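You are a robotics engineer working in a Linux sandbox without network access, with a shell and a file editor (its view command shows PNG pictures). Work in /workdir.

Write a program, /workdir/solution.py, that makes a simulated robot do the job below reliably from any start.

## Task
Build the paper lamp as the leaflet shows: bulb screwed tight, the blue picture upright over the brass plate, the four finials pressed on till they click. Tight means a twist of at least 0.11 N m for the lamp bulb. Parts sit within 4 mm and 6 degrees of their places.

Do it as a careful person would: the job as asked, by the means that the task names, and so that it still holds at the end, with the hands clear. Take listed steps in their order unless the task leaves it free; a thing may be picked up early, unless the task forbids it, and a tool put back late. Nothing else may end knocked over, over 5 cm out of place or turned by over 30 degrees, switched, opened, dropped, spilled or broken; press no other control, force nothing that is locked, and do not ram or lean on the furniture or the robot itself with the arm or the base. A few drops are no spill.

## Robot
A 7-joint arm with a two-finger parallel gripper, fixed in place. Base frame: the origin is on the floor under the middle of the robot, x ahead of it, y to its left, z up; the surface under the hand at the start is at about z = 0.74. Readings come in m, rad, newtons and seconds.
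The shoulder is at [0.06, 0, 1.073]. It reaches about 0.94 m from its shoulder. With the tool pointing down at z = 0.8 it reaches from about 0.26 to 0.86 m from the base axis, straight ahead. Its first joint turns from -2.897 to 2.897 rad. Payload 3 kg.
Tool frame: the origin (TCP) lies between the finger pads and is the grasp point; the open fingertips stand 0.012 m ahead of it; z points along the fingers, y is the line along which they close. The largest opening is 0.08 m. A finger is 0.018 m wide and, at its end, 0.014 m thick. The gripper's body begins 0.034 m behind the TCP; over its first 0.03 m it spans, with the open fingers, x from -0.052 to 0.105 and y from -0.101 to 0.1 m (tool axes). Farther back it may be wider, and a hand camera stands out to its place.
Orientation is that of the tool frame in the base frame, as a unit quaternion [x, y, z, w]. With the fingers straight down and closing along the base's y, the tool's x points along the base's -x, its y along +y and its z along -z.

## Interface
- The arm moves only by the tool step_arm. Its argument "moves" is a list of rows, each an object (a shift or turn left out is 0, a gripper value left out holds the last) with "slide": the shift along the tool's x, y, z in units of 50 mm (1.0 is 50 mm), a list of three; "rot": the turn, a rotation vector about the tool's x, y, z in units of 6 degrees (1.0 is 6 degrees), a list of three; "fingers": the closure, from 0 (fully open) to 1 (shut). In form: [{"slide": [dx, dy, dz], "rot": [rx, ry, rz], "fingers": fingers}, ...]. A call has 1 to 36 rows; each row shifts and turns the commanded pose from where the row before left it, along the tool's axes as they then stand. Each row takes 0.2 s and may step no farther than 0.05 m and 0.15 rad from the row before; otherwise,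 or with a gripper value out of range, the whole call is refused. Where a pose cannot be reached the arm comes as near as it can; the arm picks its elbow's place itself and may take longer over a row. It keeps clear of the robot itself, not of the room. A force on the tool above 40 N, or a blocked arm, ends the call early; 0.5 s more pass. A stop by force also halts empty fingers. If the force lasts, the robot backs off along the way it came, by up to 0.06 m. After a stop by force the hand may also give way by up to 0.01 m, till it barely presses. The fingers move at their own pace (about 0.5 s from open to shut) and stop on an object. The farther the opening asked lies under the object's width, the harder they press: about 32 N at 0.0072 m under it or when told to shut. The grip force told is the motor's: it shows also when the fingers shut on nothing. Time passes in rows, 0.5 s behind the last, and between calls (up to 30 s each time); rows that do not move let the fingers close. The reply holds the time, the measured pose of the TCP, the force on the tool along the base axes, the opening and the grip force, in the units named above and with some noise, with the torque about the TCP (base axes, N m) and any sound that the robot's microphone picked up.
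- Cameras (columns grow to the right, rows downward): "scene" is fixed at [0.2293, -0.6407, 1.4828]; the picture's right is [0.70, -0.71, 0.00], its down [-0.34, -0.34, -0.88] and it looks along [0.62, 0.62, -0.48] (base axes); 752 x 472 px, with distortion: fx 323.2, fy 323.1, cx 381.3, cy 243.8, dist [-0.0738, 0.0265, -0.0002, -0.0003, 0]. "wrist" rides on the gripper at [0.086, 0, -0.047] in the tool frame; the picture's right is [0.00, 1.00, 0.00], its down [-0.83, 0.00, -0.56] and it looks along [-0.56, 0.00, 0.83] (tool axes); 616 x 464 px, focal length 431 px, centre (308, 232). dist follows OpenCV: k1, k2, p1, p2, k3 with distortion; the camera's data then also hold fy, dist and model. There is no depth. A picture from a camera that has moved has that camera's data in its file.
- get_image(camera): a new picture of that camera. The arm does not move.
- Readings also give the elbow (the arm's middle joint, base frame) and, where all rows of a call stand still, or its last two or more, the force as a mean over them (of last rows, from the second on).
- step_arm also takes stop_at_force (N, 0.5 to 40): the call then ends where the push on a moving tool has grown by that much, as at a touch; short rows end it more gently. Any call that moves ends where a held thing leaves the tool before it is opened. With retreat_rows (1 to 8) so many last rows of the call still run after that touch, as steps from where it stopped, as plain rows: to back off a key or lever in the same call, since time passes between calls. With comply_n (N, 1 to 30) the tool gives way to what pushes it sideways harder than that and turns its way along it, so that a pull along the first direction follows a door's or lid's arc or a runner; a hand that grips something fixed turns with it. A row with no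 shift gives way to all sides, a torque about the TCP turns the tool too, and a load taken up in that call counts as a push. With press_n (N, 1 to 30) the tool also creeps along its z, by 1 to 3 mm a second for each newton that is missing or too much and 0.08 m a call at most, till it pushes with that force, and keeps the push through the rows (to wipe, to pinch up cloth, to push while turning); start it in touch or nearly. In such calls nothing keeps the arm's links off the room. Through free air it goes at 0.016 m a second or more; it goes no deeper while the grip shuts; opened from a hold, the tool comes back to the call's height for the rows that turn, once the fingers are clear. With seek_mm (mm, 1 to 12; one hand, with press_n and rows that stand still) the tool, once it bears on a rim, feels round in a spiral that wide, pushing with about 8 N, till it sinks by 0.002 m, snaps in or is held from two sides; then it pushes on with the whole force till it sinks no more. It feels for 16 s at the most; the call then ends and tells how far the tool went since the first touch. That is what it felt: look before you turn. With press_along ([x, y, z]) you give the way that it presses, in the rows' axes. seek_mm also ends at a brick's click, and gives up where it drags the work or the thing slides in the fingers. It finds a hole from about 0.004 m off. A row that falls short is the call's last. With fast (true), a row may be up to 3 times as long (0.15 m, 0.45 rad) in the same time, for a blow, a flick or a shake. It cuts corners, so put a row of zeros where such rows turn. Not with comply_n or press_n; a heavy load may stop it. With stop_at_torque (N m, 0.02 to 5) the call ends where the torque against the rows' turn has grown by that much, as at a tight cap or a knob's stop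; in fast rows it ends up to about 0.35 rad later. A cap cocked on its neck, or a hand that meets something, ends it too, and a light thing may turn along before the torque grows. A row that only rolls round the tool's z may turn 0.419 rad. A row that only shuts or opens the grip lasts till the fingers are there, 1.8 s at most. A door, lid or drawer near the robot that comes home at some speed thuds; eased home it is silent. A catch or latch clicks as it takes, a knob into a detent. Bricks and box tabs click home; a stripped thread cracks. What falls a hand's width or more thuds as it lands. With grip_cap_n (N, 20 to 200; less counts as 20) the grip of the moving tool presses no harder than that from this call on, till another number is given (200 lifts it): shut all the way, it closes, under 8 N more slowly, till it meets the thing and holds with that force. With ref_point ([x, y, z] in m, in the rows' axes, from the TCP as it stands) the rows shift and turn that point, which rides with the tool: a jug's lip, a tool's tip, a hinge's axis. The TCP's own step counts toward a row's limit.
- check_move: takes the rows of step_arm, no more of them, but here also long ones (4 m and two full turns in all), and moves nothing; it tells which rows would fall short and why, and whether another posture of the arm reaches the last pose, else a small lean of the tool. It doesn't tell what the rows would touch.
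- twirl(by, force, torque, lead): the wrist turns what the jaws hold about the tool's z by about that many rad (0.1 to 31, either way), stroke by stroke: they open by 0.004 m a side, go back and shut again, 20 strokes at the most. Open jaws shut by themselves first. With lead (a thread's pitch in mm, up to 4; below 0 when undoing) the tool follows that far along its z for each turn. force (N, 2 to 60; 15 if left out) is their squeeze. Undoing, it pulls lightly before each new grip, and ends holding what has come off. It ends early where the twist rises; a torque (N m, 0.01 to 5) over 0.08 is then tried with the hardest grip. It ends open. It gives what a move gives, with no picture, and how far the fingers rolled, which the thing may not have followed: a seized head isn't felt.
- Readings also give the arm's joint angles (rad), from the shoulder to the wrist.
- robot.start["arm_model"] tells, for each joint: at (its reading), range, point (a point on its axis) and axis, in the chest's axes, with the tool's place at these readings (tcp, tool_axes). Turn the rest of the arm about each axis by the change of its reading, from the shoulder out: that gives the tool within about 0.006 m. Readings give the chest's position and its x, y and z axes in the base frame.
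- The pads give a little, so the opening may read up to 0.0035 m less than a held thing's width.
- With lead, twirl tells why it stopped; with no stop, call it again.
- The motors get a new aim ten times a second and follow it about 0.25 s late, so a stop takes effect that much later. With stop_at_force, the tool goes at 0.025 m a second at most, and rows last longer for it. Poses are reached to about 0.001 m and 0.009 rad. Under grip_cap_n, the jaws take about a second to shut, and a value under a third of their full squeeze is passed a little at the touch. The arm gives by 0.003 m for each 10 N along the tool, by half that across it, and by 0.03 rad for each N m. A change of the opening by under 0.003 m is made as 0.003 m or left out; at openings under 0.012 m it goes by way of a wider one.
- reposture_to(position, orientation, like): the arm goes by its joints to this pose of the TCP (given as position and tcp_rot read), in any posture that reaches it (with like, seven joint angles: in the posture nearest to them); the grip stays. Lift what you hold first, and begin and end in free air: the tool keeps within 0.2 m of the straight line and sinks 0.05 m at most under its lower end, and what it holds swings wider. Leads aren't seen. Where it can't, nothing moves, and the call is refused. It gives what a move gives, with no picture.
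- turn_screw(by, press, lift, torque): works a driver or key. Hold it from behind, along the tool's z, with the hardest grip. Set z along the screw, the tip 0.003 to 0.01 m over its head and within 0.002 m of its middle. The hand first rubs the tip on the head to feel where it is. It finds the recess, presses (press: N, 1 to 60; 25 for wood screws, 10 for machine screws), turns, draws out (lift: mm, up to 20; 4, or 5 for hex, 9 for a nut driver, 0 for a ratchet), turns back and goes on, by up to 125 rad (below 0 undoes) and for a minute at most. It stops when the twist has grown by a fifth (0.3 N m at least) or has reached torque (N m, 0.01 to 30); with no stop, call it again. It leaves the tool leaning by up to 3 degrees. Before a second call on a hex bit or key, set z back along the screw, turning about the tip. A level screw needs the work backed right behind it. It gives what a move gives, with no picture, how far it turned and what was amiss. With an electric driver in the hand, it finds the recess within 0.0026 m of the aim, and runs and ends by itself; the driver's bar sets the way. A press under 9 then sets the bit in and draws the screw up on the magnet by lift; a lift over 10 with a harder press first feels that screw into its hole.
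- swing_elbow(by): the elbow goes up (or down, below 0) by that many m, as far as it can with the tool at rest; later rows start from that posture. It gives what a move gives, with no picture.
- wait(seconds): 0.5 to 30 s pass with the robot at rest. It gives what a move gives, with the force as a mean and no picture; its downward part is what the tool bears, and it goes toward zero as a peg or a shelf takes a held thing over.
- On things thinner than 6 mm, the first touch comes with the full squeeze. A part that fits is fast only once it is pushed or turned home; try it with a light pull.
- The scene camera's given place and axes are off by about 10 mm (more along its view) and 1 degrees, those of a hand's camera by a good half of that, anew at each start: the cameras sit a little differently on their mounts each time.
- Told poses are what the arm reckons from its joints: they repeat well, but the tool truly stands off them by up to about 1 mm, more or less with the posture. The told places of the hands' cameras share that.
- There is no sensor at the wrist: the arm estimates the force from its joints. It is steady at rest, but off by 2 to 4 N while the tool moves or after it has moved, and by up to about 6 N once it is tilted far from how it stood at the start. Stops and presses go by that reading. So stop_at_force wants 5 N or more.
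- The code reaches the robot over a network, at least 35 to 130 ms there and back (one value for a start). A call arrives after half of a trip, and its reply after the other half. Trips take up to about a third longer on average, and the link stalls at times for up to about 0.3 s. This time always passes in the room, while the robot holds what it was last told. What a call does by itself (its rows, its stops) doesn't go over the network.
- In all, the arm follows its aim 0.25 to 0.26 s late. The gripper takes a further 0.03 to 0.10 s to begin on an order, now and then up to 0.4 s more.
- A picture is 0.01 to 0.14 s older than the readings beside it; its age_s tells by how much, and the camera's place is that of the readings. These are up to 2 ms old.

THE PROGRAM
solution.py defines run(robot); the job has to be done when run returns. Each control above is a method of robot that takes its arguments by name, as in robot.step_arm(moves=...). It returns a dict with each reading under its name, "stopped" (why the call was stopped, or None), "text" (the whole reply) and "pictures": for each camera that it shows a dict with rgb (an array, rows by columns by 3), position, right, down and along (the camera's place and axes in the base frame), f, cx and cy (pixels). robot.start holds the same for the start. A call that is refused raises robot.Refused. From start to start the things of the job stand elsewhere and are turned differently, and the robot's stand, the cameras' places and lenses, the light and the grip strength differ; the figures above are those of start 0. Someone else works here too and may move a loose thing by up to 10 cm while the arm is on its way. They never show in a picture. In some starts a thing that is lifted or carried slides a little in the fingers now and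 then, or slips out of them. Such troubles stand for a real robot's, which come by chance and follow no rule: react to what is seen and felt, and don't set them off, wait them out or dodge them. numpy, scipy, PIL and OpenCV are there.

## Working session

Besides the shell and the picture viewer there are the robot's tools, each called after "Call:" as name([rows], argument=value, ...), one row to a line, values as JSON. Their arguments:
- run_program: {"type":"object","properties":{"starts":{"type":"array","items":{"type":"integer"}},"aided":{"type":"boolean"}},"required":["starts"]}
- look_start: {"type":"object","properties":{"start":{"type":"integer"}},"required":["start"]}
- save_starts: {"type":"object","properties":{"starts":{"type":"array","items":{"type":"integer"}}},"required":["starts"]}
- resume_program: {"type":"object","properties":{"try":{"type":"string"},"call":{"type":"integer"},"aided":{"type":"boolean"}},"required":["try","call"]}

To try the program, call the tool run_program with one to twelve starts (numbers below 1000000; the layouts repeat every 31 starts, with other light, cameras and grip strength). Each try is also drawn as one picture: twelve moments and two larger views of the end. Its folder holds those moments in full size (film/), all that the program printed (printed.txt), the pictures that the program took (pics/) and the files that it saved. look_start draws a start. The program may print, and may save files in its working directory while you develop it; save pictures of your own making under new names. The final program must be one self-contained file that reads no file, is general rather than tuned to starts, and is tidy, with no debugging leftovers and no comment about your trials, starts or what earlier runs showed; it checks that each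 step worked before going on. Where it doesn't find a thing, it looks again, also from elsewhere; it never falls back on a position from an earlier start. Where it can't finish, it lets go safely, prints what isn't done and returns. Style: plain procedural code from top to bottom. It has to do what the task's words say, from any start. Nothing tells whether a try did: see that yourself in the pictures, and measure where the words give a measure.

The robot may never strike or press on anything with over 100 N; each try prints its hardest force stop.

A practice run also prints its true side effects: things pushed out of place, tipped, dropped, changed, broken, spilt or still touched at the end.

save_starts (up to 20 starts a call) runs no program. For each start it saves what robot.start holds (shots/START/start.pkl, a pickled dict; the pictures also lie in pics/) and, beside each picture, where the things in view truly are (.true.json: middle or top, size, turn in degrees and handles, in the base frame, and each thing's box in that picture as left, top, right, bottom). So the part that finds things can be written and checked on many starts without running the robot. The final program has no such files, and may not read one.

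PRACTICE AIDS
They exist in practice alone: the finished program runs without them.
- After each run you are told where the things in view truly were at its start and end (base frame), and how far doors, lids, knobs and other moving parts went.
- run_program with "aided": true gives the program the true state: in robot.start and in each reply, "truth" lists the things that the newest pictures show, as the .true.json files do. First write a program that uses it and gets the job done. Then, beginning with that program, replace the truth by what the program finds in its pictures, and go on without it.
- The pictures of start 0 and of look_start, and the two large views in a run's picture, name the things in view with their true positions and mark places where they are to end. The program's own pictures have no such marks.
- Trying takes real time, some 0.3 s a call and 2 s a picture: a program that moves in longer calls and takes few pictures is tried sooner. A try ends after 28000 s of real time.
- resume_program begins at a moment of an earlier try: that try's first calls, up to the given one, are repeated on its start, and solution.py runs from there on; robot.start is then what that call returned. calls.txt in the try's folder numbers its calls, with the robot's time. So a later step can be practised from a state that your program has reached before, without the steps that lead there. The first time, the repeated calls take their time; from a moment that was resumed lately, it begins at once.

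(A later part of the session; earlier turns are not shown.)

```bash
cd /workdir && cat src/00_head.py src/10_plan.py src/20_move.py
```

```text
"""Builds the paper lamp: bulb, four posts, three lattice panels, the picture, the top frame, four finials.

Every pose is a 4 x 4 matrix in the robot's base frame; lengths are in metres and angles in radians.
"""
from contextlib import suppress

import cv2
import numpy as np
from scipy import ndimage
from scipy.spatial.transform import Rotation

X, Y, Z = np.eye(3)
DEG = np.pi / 180
QUARTER = np.pi / 2
TABLE = 0.74
RACK_TOP = TABLE + 0.024
POSTS, PANELS, FINIALS = ([f"{kind}:{index}" for index in range(4)] for kind in ("post", "panel", "finial"))
PARTS = ["bulb", *POSTS, *PANELS, "frame", *FINIALS]

STATE = {}    # the robot, its last reply, the commanded pose and what the hand holds
ARM = {}      # the arm's joint axes and limits
CAMERA = {}   # the wrist camera's mount, the error of that mount and the colour cast
WORLD = {}    # name -> pose of everything on the table; a name is a kind, or "kind:number"
HOMES = {}    # name -> the pose from which a thing was last taken, or where it was last seen
BUILT = {}    # name -> pose relative to the lamp's base, for the parts that are in place
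MISSES = []   # the tool poses at which a grip has failed
DICE = np.random.default_rng(0)     # varies the plan when a step is tried again


class Trouble(Exception):
    """A step did not come off; it may be tried again after a new look."""


class NoWay(Trouble):
    """The arm cannot get to a pose without meeting something."""


# ---------------------------------------------------------------- poses

def unit(v):
    return v / np.maximum(np.linalg.norm(v, axis=-1, keepdims=True), 1e-12)


def pose_of(rotation, place):
    pose = np.eye(4)
    pose[:3, :3], pose[:3, 3] = rotation, place
    return pose


def shift(v):
    return pose_of(np.eye(3), v)


def turn(v):
    return pose_of(Rotation.from_rotvec(v).as_matrix(), 0)


def upright(x, y, z, yaw):
    return shift((x, y, z)) @ turn(Z * yaw)


def invert(pose):
    return pose_of(pose[:3, :3].T, -pose[:3, :3].T @ pose[:3, 3])


def apply(pose, points):
    return np.asarray(points) @ pose[:3, :3].T + pose[:3, 3]


def yaw_of(pose):
    return np.arctan2(pose[1, 0], pose[0, 0])


def heading(yaw):
    return np.array([np.cos(yaw), np.sin(yaw), 0])


def wrap(angle, period=2 * np.pi):
    return (angle + period / 2) % period - period / 2


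def apart(a, b):
    return np.linalg.norm(a[:3, 3] - b[:3, 3])


def angle_between(a, b):
    return Rotation.from_matrix(a[:3, :3].T @ b[:3, :3]).magnitude()


def from_above(place, yaw, pitch=0.0):
    """Fingers down and the camera behind them as seen along yaw; pitch swings the fingers ahead."""
    return upright(*place, yaw) @ turn(Y * (np.pi - pitch))


def kind_of(name):
    return name.split(":")[0]


# ---------------------------------------------------------------- the kit

def solid(colour, profile, sides=32, stretch=(1, 1), at=(0, 0)):
    """A body with a regular section round z, from its profile of (height, radius) in millimetres."""
    angles = (np.arange(sides + 1) + 0.5) * 2 * np.pi / sides
    ring = np.stack([np.cos(angles), np.sin(angles)], 1) * stretch / np.cos(np.pi / sides)
    return colour, np.array([[(*(radius * point + at), height) for point in ring] for height, radius in profile]) / 1000


def cuboid(colour, half_x, half_y, low, high, at=(0, 0)):
    return solid(colour, [(low, 0), (low, 1), (high, 1), (high, 0)], 4, (half_x, half_y), at)


CORNERS = np.array([(-1, -1), (1, -1), (1, 1), (-1, 1)])
GLOBE = [(47 - 19 * np.cos(angle), 19 * np.sin(angle)) for angle in np.linspace(62, 180, 11) * DEG]

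# The base, the racks and the block have their origin on top, a post where its shoulder rests, the others
# at their bottom. The brass plate and the face of a panel look along -y; a post's grooves open to +x and +y.
SOLIDS = {
    "base": [cuboid("dark", 80, 80, -30, 0), solid("white", [(0, 16.2), (21, 16.2), (21, 0)]),
             *(cuboid("black", 6.4, 6.4, -0.1, 0, 60 * corner) for corner in CORNERS)],
    "post": [cuboid("dark", 10, 10, 0, 160), solid("wood", [(160, 4), (178, 4), (183, 1.75), (183, 0)]),
             cuboid("wood", 6, 6, -16, 0)],
    "panel": [cuboid("wood", 54, 2.5, 0, 158)],
    "frame": [solid("dark", [(6, 46), (0, 46), (0, 75), (12, 75), (12, 46), (6, 46)], 4), cuboid("dark", 72, 7, 46, 58),
              cuboid("dark", 6, 6, 12, 46, (58, 0)), cuboid("dark", 6, 6, 12, 46, (-58, 0))],
    "finial": [solid("brass", [(0, 0), (0, 9), (13.5, 9), (16.5, 6.3), (21.5, 8.7), (26, 7.7), (30.5, 3), (33.5, 0)])],
    "bulb": [solid("white", [(19, 9), *GLOBE]), solid("steel", [(0, 0), (0, 6), (2, 8.3), (19, 8.3)])],
    "post rack": [cuboid("wood", 22.5, 100, -24, 0)],
    "panel rack": [cuboid("wood", 67.5, 95, -28, 0)],
    "block": [cuboid("wood", 25, 25, -24, 0)],
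    "leaflet": [cuboid("white", 211, 2, 0, 300)],
    "table": [cuboid("table", 2000, 2000, -200, 0)],
    "unseen": [cuboid("table", 500, 1000, 0, 265)],     # stands for all things until they have been seen
    "lamp": [cuboid("table", 92, 92, 0, 265)],          # stands for the finished lamp when planning ahead
}
SHAPES = {kind: [((grid.max((0, 1)) + grid.min((0, 1))) / 2, np.ptp(grid, axis=(0, 1)) / 2) for _, grid in solids]
          for kind, solids in SOLIDS.items()}
SLOTS = (-0.075, -0.025, 0.025, 0.075)
CARRIES = {"base": BUILT, "post rack": {name: shift((0, y, 0)) for name, y in zip(POSTS, SLOTS)},
           "panel rack": {name: shift((0, y, -0.022)) for name, y in zip(PANELS, SLOTS)}}

# The hand without its fingers, as boxes (centre, half sizes): body (two), flange, knob, cable, plug, camera and stalk.
HAND = [((0, 0, -0.052), (0.021, 0.102, 0.018)), ((0, 0, -0.085), (0.03, 0.098, 0.017)),
        ((0, 0, -0.16), (0.046, 0.032, 0.06)), ((0, -0.06, -0.125), (0.027, 0.03, 0.025)),
        ((0, 0.066, -0.11), (0.012, 0.03, 0.012)), ((-0.04, 0, -0.067), (0.013, 0.018, 0.023)),
        ((0.092, 0, -0.057), (0.019, 0.017, 0.02)), ((0.055, 0, -0.075), (0.03, 0.007, 0.02))]
# The last two links as balls (centre, radius), from the middle of the wrist:
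# y is the axis of joint 6, z that of joint 5 or 7.
FOREARM = np.array([(0, 30, 0, 54), (0, 80, 0, 52), (0, 88, -40, 46), (0, 88, -80, 42), (0, 78, -125, 40),
                    (0, 50, -175, 48), (0, 0, -220, 62), (0, 0, -275, 62), (0, 0, -330, 62)]) / 1000
WRIST = np.array([(0, 0, 0, 50), (-44, 0, 0, 50), (-88, 0, -37, 47), (-88, 0, 0, 47), (-88, 0, 40, 47),
                  (-88, 0, 80, 47)]) / 1000


def with_parts(name, pose):
    """The poses of a thing and of the parts that it carries, by name."""
    return {name: pose, **{part: pose @ seat for part, seat in CARRIES.get(name, {}).items()}}


def forget(name):
    """Takes a thing, and what it carries, off the table as it is known."""
    if name in WORLD:
        HOMES[name] = WORLD[name]
    for part in with_parts(name, np.eye(4)):
        WORLD.pop(part, None)


def finger_shape(width):
    return [box for side in (1, -1) for box in (((0, side * (width / 2 + 0.007), 0), (0.009, 0.007, 0.012)),
                                                ((0, side * (width / 2 + 0.012), -0.023), (0.0105, 0.012, 0.011)))]


# ---------------------------------------------------------------- reach and clearance

def load_arm(start):
    model, chest = start["arm_model"], pose_of(np.array(start["chest axes"]).T, start["chest position"])
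    tool = Rotation.from_matrix(np.array(model["tool_axes"]).T).as_matrix()
    ARM.update(at=np.array(model["at"]), limits=np.array(model["range"]), points=apply(chest, model["point"]),
               axes=unit(np.array(model["axis"]) @ chest[:3, :3].T), tool=chest @ pose_of(tool, model["tcp"]))


def forward(joints):
    """The tool poses, joint places and joint axes for rows of joint angles."""
    moved, points, axes = np.tile(np.eye(4), (len(joints), 1, 1)), [], []
    for axis, point, angle in zip(ARM["axes"], ARM["points"], (joints - ARM["at"]).T[..., None, None]):
        points.append(moved[:, :3, :3] @ point + moved[:, :3, 3])
        axes.append(moved[:, :3, :3] @ axis)
        cross = np.cross(np.eye(3), axis)
        rotation = np.eye(3) + np.sin(angle) * cross + (1 - np.cos(angle)) * (cross @ cross)
        moved[:, :3, :3] = moved[:, :3, :3] @ rotation
        moved[:, :3, 3] = points[-1] - moved[:, :3, :3] @ point
    return moved @ ARM["tool"], np.stack(points, 1), np.stack(axes, 1)


def inverse(poses, joints, rounds=12, relax=False):
    """Joint angles for tool poses, from the given ones on; relax also brings the elbow upright."""
    low, high = ARM["limits"].T
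    for count in range(rounds):
        tool, points, axes = forward(joints)
        swing = Rotation.from_matrix(poses[:, :3, :3] @ tool[:, :3, :3].transpose(0, 2, 1)).as_rotvec()
        error = np.hstack([poses[:, :3, 3] - tool[:, :3, 3], 0.3 * swing])[..., None]
        rate = np.concatenate([np.cross(axes, tool[:, None, :3, 3] - points), 0.3 * axes], 2)
        pull = (joints * [0, 0, -0.3, 0, -0.05, 0, 0] * (relax and count < rounds - 5))[..., None]
        step = pull + rate @ np.linalg.solve(rate.transpose(0, 2, 1) @ rate + 2e-4 * np.eye(6),
                                             error - rate.transpose(0, 2, 1) @ pull)
        joints = joints + step[..., 0] * np.minimum(1, 0.5 / (np.abs(step).max(1) + 1e-9))
        joints[:, :6] = np.clip(joints[:, :6], low[:6], high[:6])
    return joints, np.linalg.norm(error[..., 0], axis=1)


def postures(paths):
    """For paths of tool poses (count, length, 4, 4): the best joint angles along each, and their cost."""
    low, high = ARM["limits"].T
    twists = (0, 1.5, -1.5)
    poses = np.concatenate([paths] * len(twists))
    joints = np.tile([0, 0.3, 0, 2.0, 0, 0.8, 0], (len(poses), 1))
    joints[:, 0] = np.arctan2(poses[:, 0, 1, 3], poses[:, 0, 0, 3])
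    joints[:, 4] = np.repeat(twists, len(paths))
    off = forward(joints)[0][:, :3, :3].transpose(0, 2, 1) @ poses[:, 0, :3, :3]
    joints[:, 6] = np.arctan2(off[:, 1, 0] - off[:, 0, 1], off[:, 0, 0] + off[:, 1, 1])
    joints, worst = inverse(poses[:, 0], joints, 26, relax=True)
    middle = (low[6] + high[6]) / 2
    joints[:, 6] = middle + wrap(joints[:, 6] - middle)
    along = [joints]
    for index in range(1, paths.shape[1]):
        joints, error = inverse(poses[:, index], joints, 9)
        along.append(joints)
        worst = np.maximum(worst, error)
    along = np.stack(along, 1)
    room = np.minimum(along - low, high - along).min((1, 2))
    room = np.minimum(room, along[..., 3].min(1) - 0.53)      # the elbow is straight at about 0.47
    room = np.minimum(room, 1 - np.abs(along[..., 2]).max(1))       # and should stay above the arm
    twisted, travelled = np.abs(along[:, 0, [2, 4]]).sum(1), np.ptp(along, axis=1).max(1)
    cost = 0.1 * twisted + 0.3 * travelled + 2 * np.maximum(0.45 - room, 0)
    cost = np.where((worst < 0.001) & (room > 0.1), cost, np.inf).reshape(len(twists), -1)
    best, each = cost.argmin(0), np.arange(len(paths))
    return along[best * len(paths) + each], cost[best, each]


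def boxes_of(shape, poses):
    """The poses (..., boxes, 4, 4) and half sizes of a shape's boxes."""
    centres, halves = zip(*shape)
    return poses[..., None, :, :] @ np.array([shift(centre) for centre in centres]), np.array(halves)


def world_boxes(skip=()):
    parts = [boxes_of(SHAPES[kind_of(name)], pose) for name, pose in WORLD.items() if name not in skip]
    return np.concatenate([part[0] for part in parts]), np.concatenate([part[1] for part in parts])


def gaps(poses, halves, skip):
    """For boxes (count, boxes, 4, 4): how far each stays from the things on the table (5 cm at most)."""
    fixed, sizes = world_boxes(skip)
    centres = np.einsum("oji,nboj->nboi", fixed[:, :3, :3], poses[:, :, None, :3, 3] - fixed[:, :3, 3])
    rough = np.linalg.norm(np.maximum(np.abs(centres) - sizes, 0), axis=-1) - np.linalg.norm(halves, axis=1)[:, None]
    index, box, other = np.nonzero(rough < 0.05)
    own = (fixed[other, :3, :3].transpose(0, 2, 1) @ poses[index, box, :3, :3]).transpose(0, 2, 1)
    crossed = unit(np.cross(own[:, :, None], np.eye(3)).reshape(-1, 9, 3) + 1e-7 * X)
    axes = np.concatenate([np.broadcast_to(np.eye(3), own.shape), own, crossed], 1)
    spaces = (np.abs(axes @ centres[index, box, other, :, None]) - np.abs(axes) @ sizes[other, :, None]
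              - np.abs(axes @ own.transpose(0, 2, 1)) @ halves[box, :, None])
    result = np.full(poses.shape[:2], 0.05)
    np.minimum.at(result, (index, box), spaces.max((1, 2)))
    return result


def hand_gap(tools, width, skip=(), load=None):
    """The clearance of the hand, and of a load (name, pose in the hand). Fingers may come closer than the rest."""
    gap = gaps(*boxes_of(finger_shape(width) + HAND, tools), skip)
    gap = np.minimum(5 * gap[:, :4].min(1), gap[:, 4:].min(1))
    if load:
        gap = np.minimum(gap, gaps(*boxes_of(SHAPES[kind_of(load[0])], tools @ load[1]), skip).min(1))
    return gap


def distances(points, names):
    """How far each point (..., 3) lies from the nearest of some things."""
    poses, halves = world_boxes([name for name in WORLD if name not in names])
    local = np.einsum("bji,...bj->...bi", poses[:, :3, :3], points[..., None, :] - poses[:, :3, 3])
    return np.linalg.norm(np.maximum(np.abs(local) - halves, 0), axis=-1).min(-1)


def arm_gap(joints, skip=()):
    """The clearance of the forearm and the wrist; it counts for less, as their shape is known less well."""
    _, points, axes = forward(joints)
    centres = [points[:, None, 5] + balls[:, :3] @ np.stack([np.cross(axes[:, 5], along), axes[:, 5], along], 1)
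               for balls, along in ((FOREARM, axes[:, 4]), (WRIST, axes[:, 6]))]
    return 0.8 * (distances(np.hstack(centres), set(WORLD) - set(skip)) - np.r_[FOREARM[:, 3], WRIST[:, 3]]).min(1)


def rate_paths(paths, width, skip=(), load=None):
    """The joint angles and a cost for each path of tool poses; infinite if it is blocked or out of reach."""
    paths = np.array(paths)
    gap = hand_gap(paths.reshape(-1, 4, 4), width, skip, load).reshape(paths.shape[:2]).min(1)
    joints, cost = np.zeros(paths.shape[:2] + (7,)), np.full(len(paths), np.inf)
    free = np.flatnonzero(gap > 0.003)
    if len(free):
        joints[free], cost[free] = postures(paths[free])
        gap[free] = np.minimum(gap[free], arm_gap(joints[free].reshape(-1, 7), skip).reshape(len(free), -1).min(1))
    cost += 60 * np.maximum(0.015 - gap, 0) + 0.2 * STATE["attempt"] * DICE.random(len(paths))
    return joints, np.where(gap > 0.003, cost, np.inf)


def best_path(paths, penalties, width, skip=(), load=None):
    """The index of the best of several paths, and the joint angles along it."""
    joints, cost = rate_paths(paths, width, skip, load)
    best = int(np.argmin(cost + penalties))
    if np.isinf(cost[best]):
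        raise NoWay("the hand has no free way")
    return best, joints[best]


# ---------------------------------------------------------------- moving

def call(control, **arguments):
    """Calls one of the robot's controls, and sees that the load is still in the hand."""
    try:
        STATE["reply"] = getattr(STATE["robot"], control)(**arguments)
    except STATE["robot"].Refused as refusal:
        raise NoWay(f"the robot refused a move ({refusal})")
    text = STATE["reply"]["text"]
    STATE["clicks"] = max(STATE["clicks"] + text.count("snap") - text.count("pop"), 0)
    if STATE["load"] and opening() < 0.5 * STATE["width"]:
        (name, held), STATE["load"], STATE["aim"] = STATE["load"], None, measured()
        if opening() > 0.003 and name in POSTS:
            STATE.update(load=(name, held @ shift(-Z * 0.03)), width=opening())
            raise Trouble("the post has slid down to its peg")
        if opening() > 0.003:       # it may still hang by a thinner part
            nudge(-Z * 0.025, 0.002, stop_at_force=5)
        fingers(STATE["open"])
        raise Trouble(f"the {kind_of(name)} slipped out of the fingers")
    return STATE["reply"]


def measured():
    return pose_of(Rotation.from_quat(STATE["reply"]["tcp_rot"]).as_matrix(), STATE["reply"]["position"])


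def opening():
    return STATE["reply"]["grip_width"]


def slide(goal, step=0.025, **options):
    """Moves the tool in a straight line, step metres to a row. Tells whether it got there unstopped."""
    start = STATE["aim"]
    way = goal[:3, 3] - start[:3, 3]
    swing = Rotation.from_matrix(start[:3, :3].T @ goal[:3, :3]).as_rotvec()
    count = int(max(np.linalg.norm(way) / step, np.linalg.norm(swing) / min(4 * step, 0.12))) + 1
    rows = [{"slide": (way / count / 0.05 @ (start @ turn(swing * row / count))[:3, :3]).tolist(),
             "rot": (swing / count / (6 * DEG)).tolist()} for row in range(count)]
    for first in range(0, count, 36):
        stopped = call("step_arm", moves=rows[first:first + 36], **options)["stopped"]
        if stopped:
            break
    arrived = not stopped and np.linalg.norm(measured()[:3, 3] - goal[:3, 3]) < 0.004
    STATE["aim"] = goal if arrived else measured()
    return arrived


def nudge(way, step=0.025, **options):
    return slide(shift(way) @ STATE["aim"], step, **options)


def fingers(width):
    """Opens or shuts the fingers, anew if a jolt has halted them. Returns the opening."""
    for _ in range(3):
        if not call("step_arm", moves=[{"fingers": float(np.clip(1 - width / 0.08, 0, 1))}])["stopped"]:
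            break
        STATE["aim"] = measured()
    return opening()


def sweep(start, end):
    return np.linspace(start, end, int(np.abs(end - start).max() / 0.04) + 3)


def sweep_gap(chain):
    """The clearance of the arm as it swings from posture to posture."""
    joints = np.vstack([sweep(*leg) for leg in zip(chain, chain[1:])])
    return min(hand_gap(forward(joints)[0], opening(), load=STATE["load"]).min(), arm_gap(joints).min())


def levelled(start, end):
    """A chain of postures from start to end that keeps the tool from sinking under both."""
    chain = np.linspace(start, end, 2 + int(np.abs(end - start).max() / 0.5))
    tools = forward(chain)[0]
    tools[:, 2, 3] = np.maximum(tools[:, 2, 3], tools[[0, -1], 2, 3].min())
    return np.clip(inverse(tools, chain)[0], *ARM["limits"].T)


def raised(joints, height):
    """A posture with the tool raised to a height, and drawn aside if need be; None if there is no free way up."""
    pose = forward(joints[None])[0][0]
    if pose[2, 3] > height - 0.02:
        return joints
    yaws, rise = np.arange(8) * 45 * DEG, Z * (height - pose[2, 3])
    asides = np.array([np.zeros(3)] + [size * heading(yaw) for size in (0.03, 0.07, 0.12, 0.18) for yaw in yaws])
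    lines = np.array([[shift((aside + rise) * part) @ pose for part in np.linspace(0, 1, 16)] for aside in asides])
    results, errors = inverse(lines[:, -1], np.tile(joints, (len(lines), 1)), 15)
    room = np.minimum(results - ARM["limits"][:, 0], ARM["limits"][:, 1] - results).min(1)
    usable = np.flatnonzero((errors < 0.002) & (results[:, 3] > 0.75) & (room > 0.06))
    if not len(usable):
        return None
    gap = hand_gap(lines[usable].reshape(-1, 4, 4), opening(), load=STATE["load"]).reshape(len(usable), -1)
    free = gap.min(1) > np.minimum(gap[:, 0] - 0.001, 0.002)
    cost = np.linalg.norm(asides[usable], axis=1) + 10 * np.maximum(np.minimum(gap[:, 0], 0.012) - gap.min(1), 0)
    return results[usable[np.where(free, cost, np.inf).argmin()]] if free.any() else None


def route(start, end):
    """A chain of postures from over start to over end, as low as may be, along which the arm can swing freely."""
    over, best, best_gap = [start, end], None, 0.006
    wanted_gap = min(0.008 + 0.04 * np.abs(end - start).max(), 0.03)
    for height in (0, 0.86, 0.92, 0.98, 1.04, 1.1, 1.16, 1.22, 1.3):
        for index, joints in enumerate((start, end)):
            higher = raised(joints, height)
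            over[index] = over[index] if higher is None else higher
        for chain in (list(over), levelled(*over)):
            gap = sweep_gap(chain)
            if gap > wanted_gap:
                return chain
            if gap > best_gap:
                best, best_gap = chain, gap
    if best is None:
        raise NoWay("the arm has no free route")
    return best


def swing_to(end, pose=None, halvings=4):
    """Goes to a posture by the joints; in halves if the tool would stray far, or if the robot finds no way."""
    start = np.array(STATE["reply"]["joint angles"])
    tools = forward(sweep(start, end))[0]
    places, pose = tools[:, :3, 3], tools[-1] if pose is None else pose
    stray = np.linalg.norm(places - np.linspace(places[0], places[-1], len(places)), axis=1).max()
    if stray < 0.12 and places[:, 2].min() > min(places[0, 2], places[-1, 2]) - 0.03:
        with suppress(NoWay):
            stopped = call("reposture_to", position=pose[:3, 3].tolist(), like=end.tolist(),
                           orientation=Rotation.from_matrix(pose[:3, :3]).as_quat().tolist())["stopped"]
            STATE["aim"] = measured() if stopped else pose
            if stopped and apart(measured(), pose) > 0.01:
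                raise Trouble(f"the arm was stopped on its way ({stopped})")
            return
    if halvings == 0:
        raise NoWay("the robot finds no way to swing its arm")
    swing_to((start + end) / 2, None, halvings - 1)
    swing_to(end, pose, halvings - 1)


def travel(pose, joints):
    """Brings the tool through free air to a pose, with these joint angles."""
    start = np.array(STATE["reply"]["joint angles"])
    chain = route(start, joints)
    rise, fall = np.diff(forward(np.array([start, chain[0], joints, chain[-1]]))[0][:, :3, 3], axis=0)[::2]
    if np.linalg.norm(rise) > 0.001:
        nudge(rise, 0.04)
    for posture in chain[1:-1]:
        swing_to(posture)
    swing_to(chain[-1], shift(fall) @ pose)
    if np.linalg.norm(fall) > 0.001 and not slide(pose, 0.03) and STATE["reply"]["stopped"]:
        raise Trouble("the hand met something on its way down")
```

```bash
cd /workdir && cat src/50_handle.py
```

```text
# ---------------------------------------------------------------- taking and putting

# How each kind is held: the height of the grip on its axis, its width there, the room for the open
# fingers, and the turns about its axis and the pitches (degrees) that the hand may take.
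GRIPS = {
    "base": (0.0155, 0.032, 0.02, range(0, 360, 30), (0, 15, 30)),
    "bulb": (0.047, 0.038, 0.018, (0, 180), (25, 35, 45, 55, 65, 75, 85)),
    "post": (0.152, 0.02, 0.016, (0, 90, 180, 270), (0, 15, 30, 45, 60, 75, 90)),
    "panel": (0.136, 0.005, 0.025, (0, 180), (0, 10, 20)),
    "frame": (0.048, 0.014, 0.026, (0, 180), (0, 15, 30)),
    "finial": (0.013, 0.018, 0.016, (0, 180), (0, 15, 45, 60, 75, 90, 105)),
}
# How far each kind goes down from its first touch of the lamp to its seat.
DEPTHS = {"bulb": 0.011, "post": 0.016, "panel": 0.16, "frame": 0.023, "finial": 0.011}
HOVER = 0.032     # how high over that first touch the load is brought before it is lowered
LOOSE = 0.002     # how high a finial stays on its peg until it is pressed
# Where the load feels for its way in, from the place where that should be.
RINGS = ((0, [0]), (0.002, [90, 270, 0, 180]), (0, [0]), (0.003, [45, 225, 135, 315]), (0.004, [90, 270, 0, 180]))
TAPS = [size * heading(yaw * DEG) for size, yaws in RINGS for yaw in yaws]
# Things that lie: the height of their middle on the axis, and the ways to hold them if they only have to be moved,
# the surest first: the place along the axis and to either side of it, the opening, and the skews and rolls (degrees)
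# that the hand may take.
LYING = {
    "finial": (0.015, [(0, 0, 0.034, (0, 15, -15), [0]), (0.001, 0, 0.05, (90, 75, 105), [0]),
                       (-0.002, 0, 0.026, [0], [0]), (-0.001, 0, 0.044, (30, 45, 60, -30, -45, -60), [0]),
                       (0.001, 0.004, 0.05, (90, 80, 100), [0])]),
    "bulb": (0.047, [(0, 0, 0.056, (0, 15, -15), [0]), (0, 0, 0.052, (0, 15, -15, 30, -30), (0, 10, -10, 20, -20)),
                     (-0.014, 0, 0.08, [90], [0]), (0, 0, 0.052, (42, -42), (0, 12, -12))]),
    "post": (0.08, [(along / 1000, 0, 0.036, [0], (0, 10, -10, 20, -20))
                    for along in (0, -20, 20, -35, 35, -50, 50, -70, 70)]),
}


def on_table(name, pose):
    return kind_of(name) in RESTS and (pose[2, 2] < 0.9 if name in POSTS else pose[2, 3] < TABLE + 0.05)


def lying(names):
    return [name for name in names if name in WORLD and kind_of(name) in LYING and on_table(name, WORLD[name])]


def open_width(name):
    return sum(GRIPS[kind_of(name)][1:3])


def clear_of_table(name, grip, width):
    """A grip, raised till the tips of the open fingers clear the table, or the rack if a post lies on it."""
    tool = WORLD[name] @ grip
    floor = RACK_TOP if name in POSTS and tool[2, 3] > RACK_TOP + 0.005 else TABLE
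    lowest = apply(tool, np.c_[CORNERS * (0.009, width / 2 + 0.014), np.full(4, 0.012)])[:, 2].min()
    return invert(WORLD[name]) @ shift(Z * max(floor + 0.002 - lowest, 0)) @ tool


def grips_for(name):
    """The tool poses, in a part's own axes, by which it can be taken and set in its seat."""
    height, _, _, spins, pitches = GRIPS[kind_of(name)]
    pitches = np.unique([pitches, np.negative(pitches)]) * DEG
    heights = np.maximum(height, 0.0035 + 0.012 * np.abs(np.cos(pitches)) + 0.009 * np.abs(np.sin(pitches)))
    if kind_of(name) == "finial" and WORLD[name][2, 2] > 0.9:
        spins, heights = range(0, 360, 45), heights + 0.001
    ahead = shift(X * 0.007 * (kind_of(name) == "panel"))      # so the hand's back and its camera clear the pegs
    grips = [from_above(Z * height, spin * DEG, pitch) @ ahead
             for spin in spins for pitch, height in zip(pitches, heights)]
    return [clear_of_table(name, grip, open_width(name)) for grip in grips if (WORLD[name] @ grip)[2, 2] < -0.3]


def middle_of(name):
    """A level pose in the middle of a lying finial or post, or of the bulb's globe, heading along its axis."""
    pose = WORLD[name]
    return upright(*apply(pose, Z * LYING[kind_of(name)][0]), np.arctan2(pose[1, 2], pose[0, 2]))


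def shifting_grips(name):
    """Sets of grips by which a lying thing can be moved, each with its opening; the surest come first."""
    middle = invert(WORLD[name]) @ middle_of(name)
    for along, aside, width, skews, rolls in LYING[kind_of(name)][1]:
        grips = [middle @ from_above((along, across, 0), (skew + side) * DEG, pitch * DEG) @ turn(X * roll * DEG)
                 for across in {aside, -aside} for skew in skews for side in (0, 180)
                 for pitch in range(-45, 46, 15) for roll in rolls]
        yield [clear_of_table(name, grip, width) for grip in grips], width


def tip_grips(width):
    """Grips on the bulb by the fingertips, which reach farthest: random ones, drawn ever closer round the roomiest."""
    limits = np.array([42 * DEG, 60 * DEG, 30 * DEG, 0.006])      # skew, pitch, roll, offset along the pads
    rows = np.c_[DICE.uniform(-limits, limits, (1500, 4)), np.arange(1500) % 2 * np.pi]
    for count in range(14):
        tools = middle_of("bulb") @ [from_above(0 * Z, skew + side, pitch) @ turn(X * roll) @ shift((offset, 0, -0.012))
                                     for skew, pitch, roll, offset, side in rows]
        joints, cost = postures(tools[:, None])
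        gap = np.minimum(hand_gap(tools, width, ["bulb"]), arm_gap(joints[:, 0], ["bulb"]))
        best = np.argsort(np.where(np.isfinite(cost), -gap, np.inf))[:40]
        rows = np.tile(rows[best], (8, 1))
        rows[40:, :4] = np.clip(rows[40:, :4] + DICE.normal(0, 0.2 * 0.8 ** count * limits, (280, 4)), -limits, limits)
    return invert(WORLD["bulb"]) @ tools[best]


def take_path(tool):
    """The hand comes along its fingers, or from straight above if they do not close level; then it lifts."""
    back = Z if abs(tool[2, 1]) > 0.05 else -tool[:3, 2]
    return [shift(back * way) @ tool for way in (0.07, 0.035, 0.015, 0)] + [shift(Z * 0.04) @ tool]


def drawn_back(tool, way):
    """The open hand draws back along its fingers, but always upward, so that they stay off the lamp."""
    return shift(way * unit(np.r_[-tool[:2, 2], max(-tool[2, 2], 0.25)])) @ tool


def put_path(tool, depth):
    down = [shift(Z * height) @ tool for height in (depth + HOVER, depth / 2, 0)]
    return down + [drawn_back(tool, 0.03), drawn_back(tool, 0.06)]


def leaning(tools):
    return np.arccos(np.clip([-tool[2, 2] for tool in tools], -1, 1))


def rate_takes(tools, width, skip):
    joints, cost = rate_paths([take_path(tool) for tool in tools], width, skip)
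    return joints, cost + leaning(tools) + sum(np.abs(tools - miss).max((1, 2)) < 0.1 for miss in MISSES)


def rate_puts(tools, width, depth, skip):
    joints, cost = rate_paths([put_path(tool, depth) for tool in tools], width, skip)
    return joints, cost + 0.5 * leaning(tools)


def best_transfer(name, grips, width, goals, depth, penalties=0):
    """The best way to bring a thing to one of some goals: the cost, the grip, the joints before it, which goal."""
    joints, take_cost = rate_takes([WORLD[name] @ grip for grip in grips], width, [name])
    cost = np.full((len(grips), len(goals)), np.inf)
    for index in np.flatnonzero(np.isfinite(take_cost)):
        there, put_cost = rate_puts([goal @ grips[index] for goal in goals], width, depth, [name])
        cost[index] = take_cost[index] + put_cost + 0.1 * np.abs(there[:, 0] - joints[index, -1]).max(1) + penalties
    index, goal = np.unravel_index(cost.argmin(), cost.shape)
    return cost[index, goal], grips[index], joints[index, 0], goal


def take(name, grip, width, joints, anyhow=False, lift=0.04):
    """Goes to a thing, looks whether it is still there, grips it and lifts it; anyhow, if it only has to be moved."""
    planned, middle = WORLD[name], middle_of(name) if anyhow else None
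    fingers(width)
    travel(take_path(planned @ grip)[0], joints)
    if on_table(name, planned):
        expect(name, [look()])
    elif kind_of(name) != "panel":
        follow(name, [look()], 0.003, STEADY)
    if apart(planned, WORLD[name]) > 0.006 or angle_between(planned, WORLD[name]) > 12 * DEG:
        raise Trouble(f"the {kind_of(name)} has moved")
    if anyhow:      # the hand keeps its planned attitude
        grip = invert(WORLD[name]) @ shift((middle_of(name) - middle)[:3, 3]) @ planned @ grip
    far, near, _, tool, _ = take_path(WORLD[name] @ grip)
    slide(near)
    arrived = slide(tool, 0.005, stop_at_force=10)
    if not arrived or not -0.0045 < fingers(0) - GRIPS[kind_of(name)][1] < (width if anyhow else 0.0025):
        MISSES.append(tool)
        fingers(width)
        slide(far)
        raise Trouble(f"the fingers did not get hold of the {kind_of(name)}")
    held = invert(measured()) @ WORLD[name]
    held[1, 3] = invert(grip)[1, 3]
    STATE.update(load=(name, pose_of(invert(grip)[:3, :3], held[:3, 3])), width=opening(), open=width)
    forget(name)
    nudge(Z * lift, 0.01)


def check_load(view):
    """Corrects the pose of an upright load, which may have swung between the pads, or slid down as it hangs or hung.

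    Tells whether the view shows how the load sits.
    """
    name, held = STATE["load"]
    tool, pose, kind = view["tool"], view["tool"] @ held, kind_of(name)
    level = upright(*tool[:3, 3], np.arctan2(-tool[0, 1], tool[1, 1]))
    # A post is seen too nearly end on to tell its height; touch tells that.
    play, steps = (0, 0) if kind == "post" else (0.001, 10 if kind == "panel" else 4)
    downs = [-Z, -pose[:3, :3] @ HOMES[name][2, :3]] if kind in ("bulb", "finial") else [-Z]
    slides = [0 * Z] + [0.003 * (step + 1) * down for down in downs for step in range(steps)]
    freedom = play / 2, 0.0003, play, 0.002, 0.0005, 0.0005
    fits = [fit([view], name, shift(way) @ pose, freedom, 0.004, level) for way in slides]
    fits.append(fit([view], name, pose, (0.001, 0.0003, 3 * play, 0.002, 0.03, 0.0005), 0.012, level))
    doubts = [min(5 * np.linalg.norm(way), 0.08) for way in slides] + [0.15 + 40 / (fits[-1][2] + 1)]
    pose, share, _ = fits[np.argmax([share - doubt for (_, share, _), doubt in zip(fits, doubts)])]
    if share > 0.5:
        STATE["load"] = view["load"] = name, invert(tool) @ pose
    return share > 0.5


def check_hang(view):
    """Corrects the pose of a post that hangs by its peg, and may do so askew."""
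    (name, held), tool = STATE["load"], view["tool"]
    level = upright(*apply(tool, Z * 0.01), np.arctan2(-tool[0, 1], tool[1, 1]))
    fits = [fit([view], name, shift(Z * way) @ tool @ held, (0.003, 0.0003, 0.002, 0.03, 0.03, 0.03), 0.008, level)
            for way in np.linspace(-0.009, 0.009, 7)]
    STATE["load"] = name, invert(tool) @ max(fits, key=lambda result: result[1])[0]


def check_hold():
    """Sets a panel back in its slot if it has slid far down in the fingers as it was lifted."""
    name, held = STATE["load"]
    check_load(look())
    if apart(held, STATE["load"][1]) > 0.012:
        lower(HOMES[name])
        let_go(HOMES[name])
        raise Trouble("the panel has slid in the fingers")
    STATE["load"] = name, held


def check_centred():
    """Sets the frame down again if it does not hang by the middle of its handle."""
    view, (name, held) = look(), STATE["load"]
    pose = view["tool"] @ held
    fits = [fit([view], name, pose @ shift(X * way), (0.003, 0.0003, 0.002, 0.002, 0.01, 0.002), 0.004)
            for way in np.linspace(-0.066, 0.066, 23)]
    along = apply(invert(pose), max(fits, key=lambda result: result[1])[0][:3, 3])[0]
    if abs(along) > 0.005:
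        lower(HOMES[name])
        let_go(HOMES[name] @ shift(X * along))
        raise Trouble("the frame is not held by its middle")


def tool_for(pose):
    return pose @ invert(STATE["load"][1])


def height_over(goal):
    return measured()[2, 3] - tool_for(goal)[2, 3]


def hover_over(goal, depth):
    path = put_path(tool_for(goal), depth)
    joints, cost = postures(np.array([path]))
    if np.isinf(cost[0]):
        raise NoWay("the arm does not reach")
    travel(path[0], joints[0, 0])


def gauge_post(goal):
    """Touches a post down beside its hole, which tells how far it has slid down in the fingers."""
    name, held = STATE["load"]
    nudge(Z * (0.045 - height_over(goal)), 0.005)
    slide(tool_for(goal @ shift((0.005, 0.005, 0.045))), 0.005)
    if not nudge(-Z * 0.035, 0.001, stop_at_force=5):
        STATE["load"] = name, held @ shift(Z * (DEPTHS["post"] - height_over(goal)))


def enter(goal, depth, floor):
    """Taps round a seat till the load goes in, down to floor over its goal at the most. Tells whether it did."""
    rim = depth + 0.008
    for count, aside in enumerate(TAPS):
        target = goal @ shift(aside)
        slide(tool_for(shift(Z * (rim + 0.008)) @ target), 0.005, stop_at_force=8)
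        for _ in range(3):
            miss = (target - measured() @ STATE["load"][1])[:3, 3]
            nudge(miss * (0.7, 0.7, 0) - Z * 0.002, 0.003)
        unstopped = nudge(Z * (floor - height_over(goal)), 0.001, stop_at_force=5)
        if unstopped or height_over(goal) < depth - min(depth / 7, 0.006):
            return True
        if count == 0 and STATE["load"][0] in POSTS:
            gauge_post(goal)
        rim = height_over(goal) + 0.002
        nudge(Z * 0.008, 0.004)
    return False


def lower(goal):
    """Lowers the load till it bears on something, more firmly if that is too early. Returns how high it stays."""
    for force in (6, 9, 13):
        if height_over(goal) < 0.02 or nudge(Z * (0.012 - height_over(goal)), 0.004, stop_at_force=force):
            nudge(-Z * (height_over(goal) + 0.008), 0.001, stop_at_force=force)
        if height_over(goal) < 0.0025:
            break
    return height_over(goal)


def wedged(goal):
    """Whether the load is a panel in the lamp that has missed a groove, and so pushes the posts apart."""
    if STATE["load"][0] not in PANELS or goal[2, 3] < RACK_TOP:
        return False
    view = look()
    name = min(POSTS, key=lambda post: apart(WORLD[post], view["told"]))
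    pose, share, _ = fit([view], name, WORLD[name], (0.0005,) * 3 + (0.04, 0.04, 0.005), 0.012)
    return share > 0.6 and angle_between(pose, WORLD[name]) > 2.5 * DEG


def insert(goal, depth):
    """Feels the load into a seat, or lifts it clear again. Tells whether it is in."""
    if enter(goal, depth, max(depth - 0.012, 0.001)) and abs(lower(goal)) < min(0.7 * depth, 0.032):
        if not wedged(goal):
            return True
    nudge(Z * (depth + HOVER - height_over(goal)), 0.005, stop_at_force=15)
    return False


def all_clicked():
    """Whether as many finials have been heard to snap on, and not to pop off again, as sit on the lamp."""
    return STATE["clicks"] >= sum(name in BUILT for name in FINIALS)


def press_down(forces):
    """Pushes straight down, ever harder, till the click is heard."""
    for force in forces:
        if not all_clicked():
            nudge(-Z * (0.004 + 0.0007 * force), 0.001, stop_at_force=force)


def push_home(name):
    """Pushes on the top of a finial with the end of a finger."""
    tools = [from_above(apply(WORLD[name], Z * 0.0335), yaw * DEG, pitch * DEG) @ shift((0, 0.006, -0.012))
             for yaw in range(0, 360, 30) for pitch in (0, 10)]
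    index, joints = best_path([take_path(tool) for tool in tools], 3 * leaning(tools), 0, [name])
    fingers(0)
    travel(shift(Z * 0.03) @ tools[index], joints[1])
    if not nudge(-Z * 0.036, 0.002, stop_at_force=6):
        press_down((20, 30))
    nudge(Z * 0.04, 0.01)


def secure_finials():
    """Pushes on the finials of the lamp, the newest first, till all have clicked. Tells whether they have."""
    for name in reversed(BUILT):
        if name in FINIALS and not all_clicked():
            with suppress(Trouble):
                push_home(name)
    return all_clicked()


def let_go(pose):
    """Opens the fingers and draws them back, leaving the load at a pose."""
    name, STATE["load"] = STATE["load"][0], None
    WORLD.update(with_parts(name, pose))
    fingers(STATE["open"])
    slide(drawn_back(STATE["aim"], 0.06), 0.015)


def put_down(goal):
    """Sets the load on the table, and sees where it comes to rest."""
    name = STATE["load"][0]
    hover_over(goal, 0)
    lower(goal)
    let_go(goal)
    expect(name, look_at(goal[:3, 3], np.pi, 75 * DEG, 0.36) if name in ("base", "frame") else [look()], 0.012)


def sight_seat(seat):
    """Brings the load over a seat of the lamp and looks at both; where the lamp does not show, also from elsewhere."""
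    name = STATE["load"][0]
    kind = kind_of(name)
    hover_over(WORLD["base"] @ seat, DEPTHS[kind])
    view = look()
    if not check_load(view) and kind == "finial" and STATE["attempt"] < 3:
        raise Trouble("the finial has shifted in the fingers")
    if kind == "finial":
        follow("base", [view], 0.004, STEADY)
    elif kind != "frame" and not follow("base", [view]):       # the frame hides the lamp from the camera
        expect("base", look_at(WORLD["base"][:3, 3], np.pi, 60 * DEG, 0.4))
        hover_over(WORLD["base"] @ seat, DEPTHS[kind])


def park(seat):
    """Leaves the finial in the hand loose on a peg, to be taken again from above."""
    sight_seat(seat)
    goal = shift(Z * LOOSE) @ WORLD["base"] @ seat
    if not enter(goal, DEPTHS["finial"] - LOOSE, 0.0015):
        raise Trouble("the finial does not go onto its peg")
    let_go(goal)


def stand_aside():
    """Stands the finial in the hand on the table, where it topples if it has swung. Tells whether there was a way."""
    name = STATE["load"][0]
    goals = open_places(name)
    costs = rate_puts([tool_for(goal) for goal in goals], STATE["open"], 0, ())[1]
    if np.isinf(costs.min()):
        return False
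    goal = goals[costs.argmin()]
    hover_over(goal, 0)
    lower(goal)
    let_go(goal)
    search(name, [view for side in (135, 225) for view in look_at(goal[:3, 3], side * DEG, 62 * DEG, 0.27)])
    return True


def put_back():
    """Returns the load to where it was taken from; a finial that was upright rather goes on the table."""
    name = STATE["load"][0]
    home = HOMES[name]
    if name in FINIALS and home[2, 2] > 0.9:
        if not stand_aside():
            park(invert(WORLD["base"]) @ shift(-Z * LOOSE) @ home)
    elif on_table(name, home):
        put_down(home)
    else:
        depth = 0.016 if kind_of(name) == "post" else 0.022
        hover_over(home, depth)
        if name in POSTS and opening() < 0.01:
            check_hang(look())
        else:
            check_load(look())
        if not insert(home, depth):
            raise Trouble(f"the {kind_of(name)} does not go back into its rack")
        let_go(home)


def put_in(seat):
    """Sets the load in a seat of the lamp, and sees that it stays there; a finial has to click."""
    name = STATE["load"][0]
    kind = kind_of(name)
    for aside in (0, 0.002, -0.002) if kind == "panel" else (0, 0):
        sight_seat(seat)
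        if insert(WORLD["base"] @ seat @ shift(X * aside), DEPTHS[kind]):
            break
    else:
        raise Trouble(f"the {kind} does not go into its seat")
    BUILT[name] = seat
    if kind == "finial":
        press_down((14, 20))
    let_go(WORLD["base"] @ seat)
    seated = secure_finials() if kind == "finial" else not inspect([name])
    if not seated:
        del BUILT[name]
        forget(name)
        raise Trouble(f"the {kind} is not fast in its seat")
```

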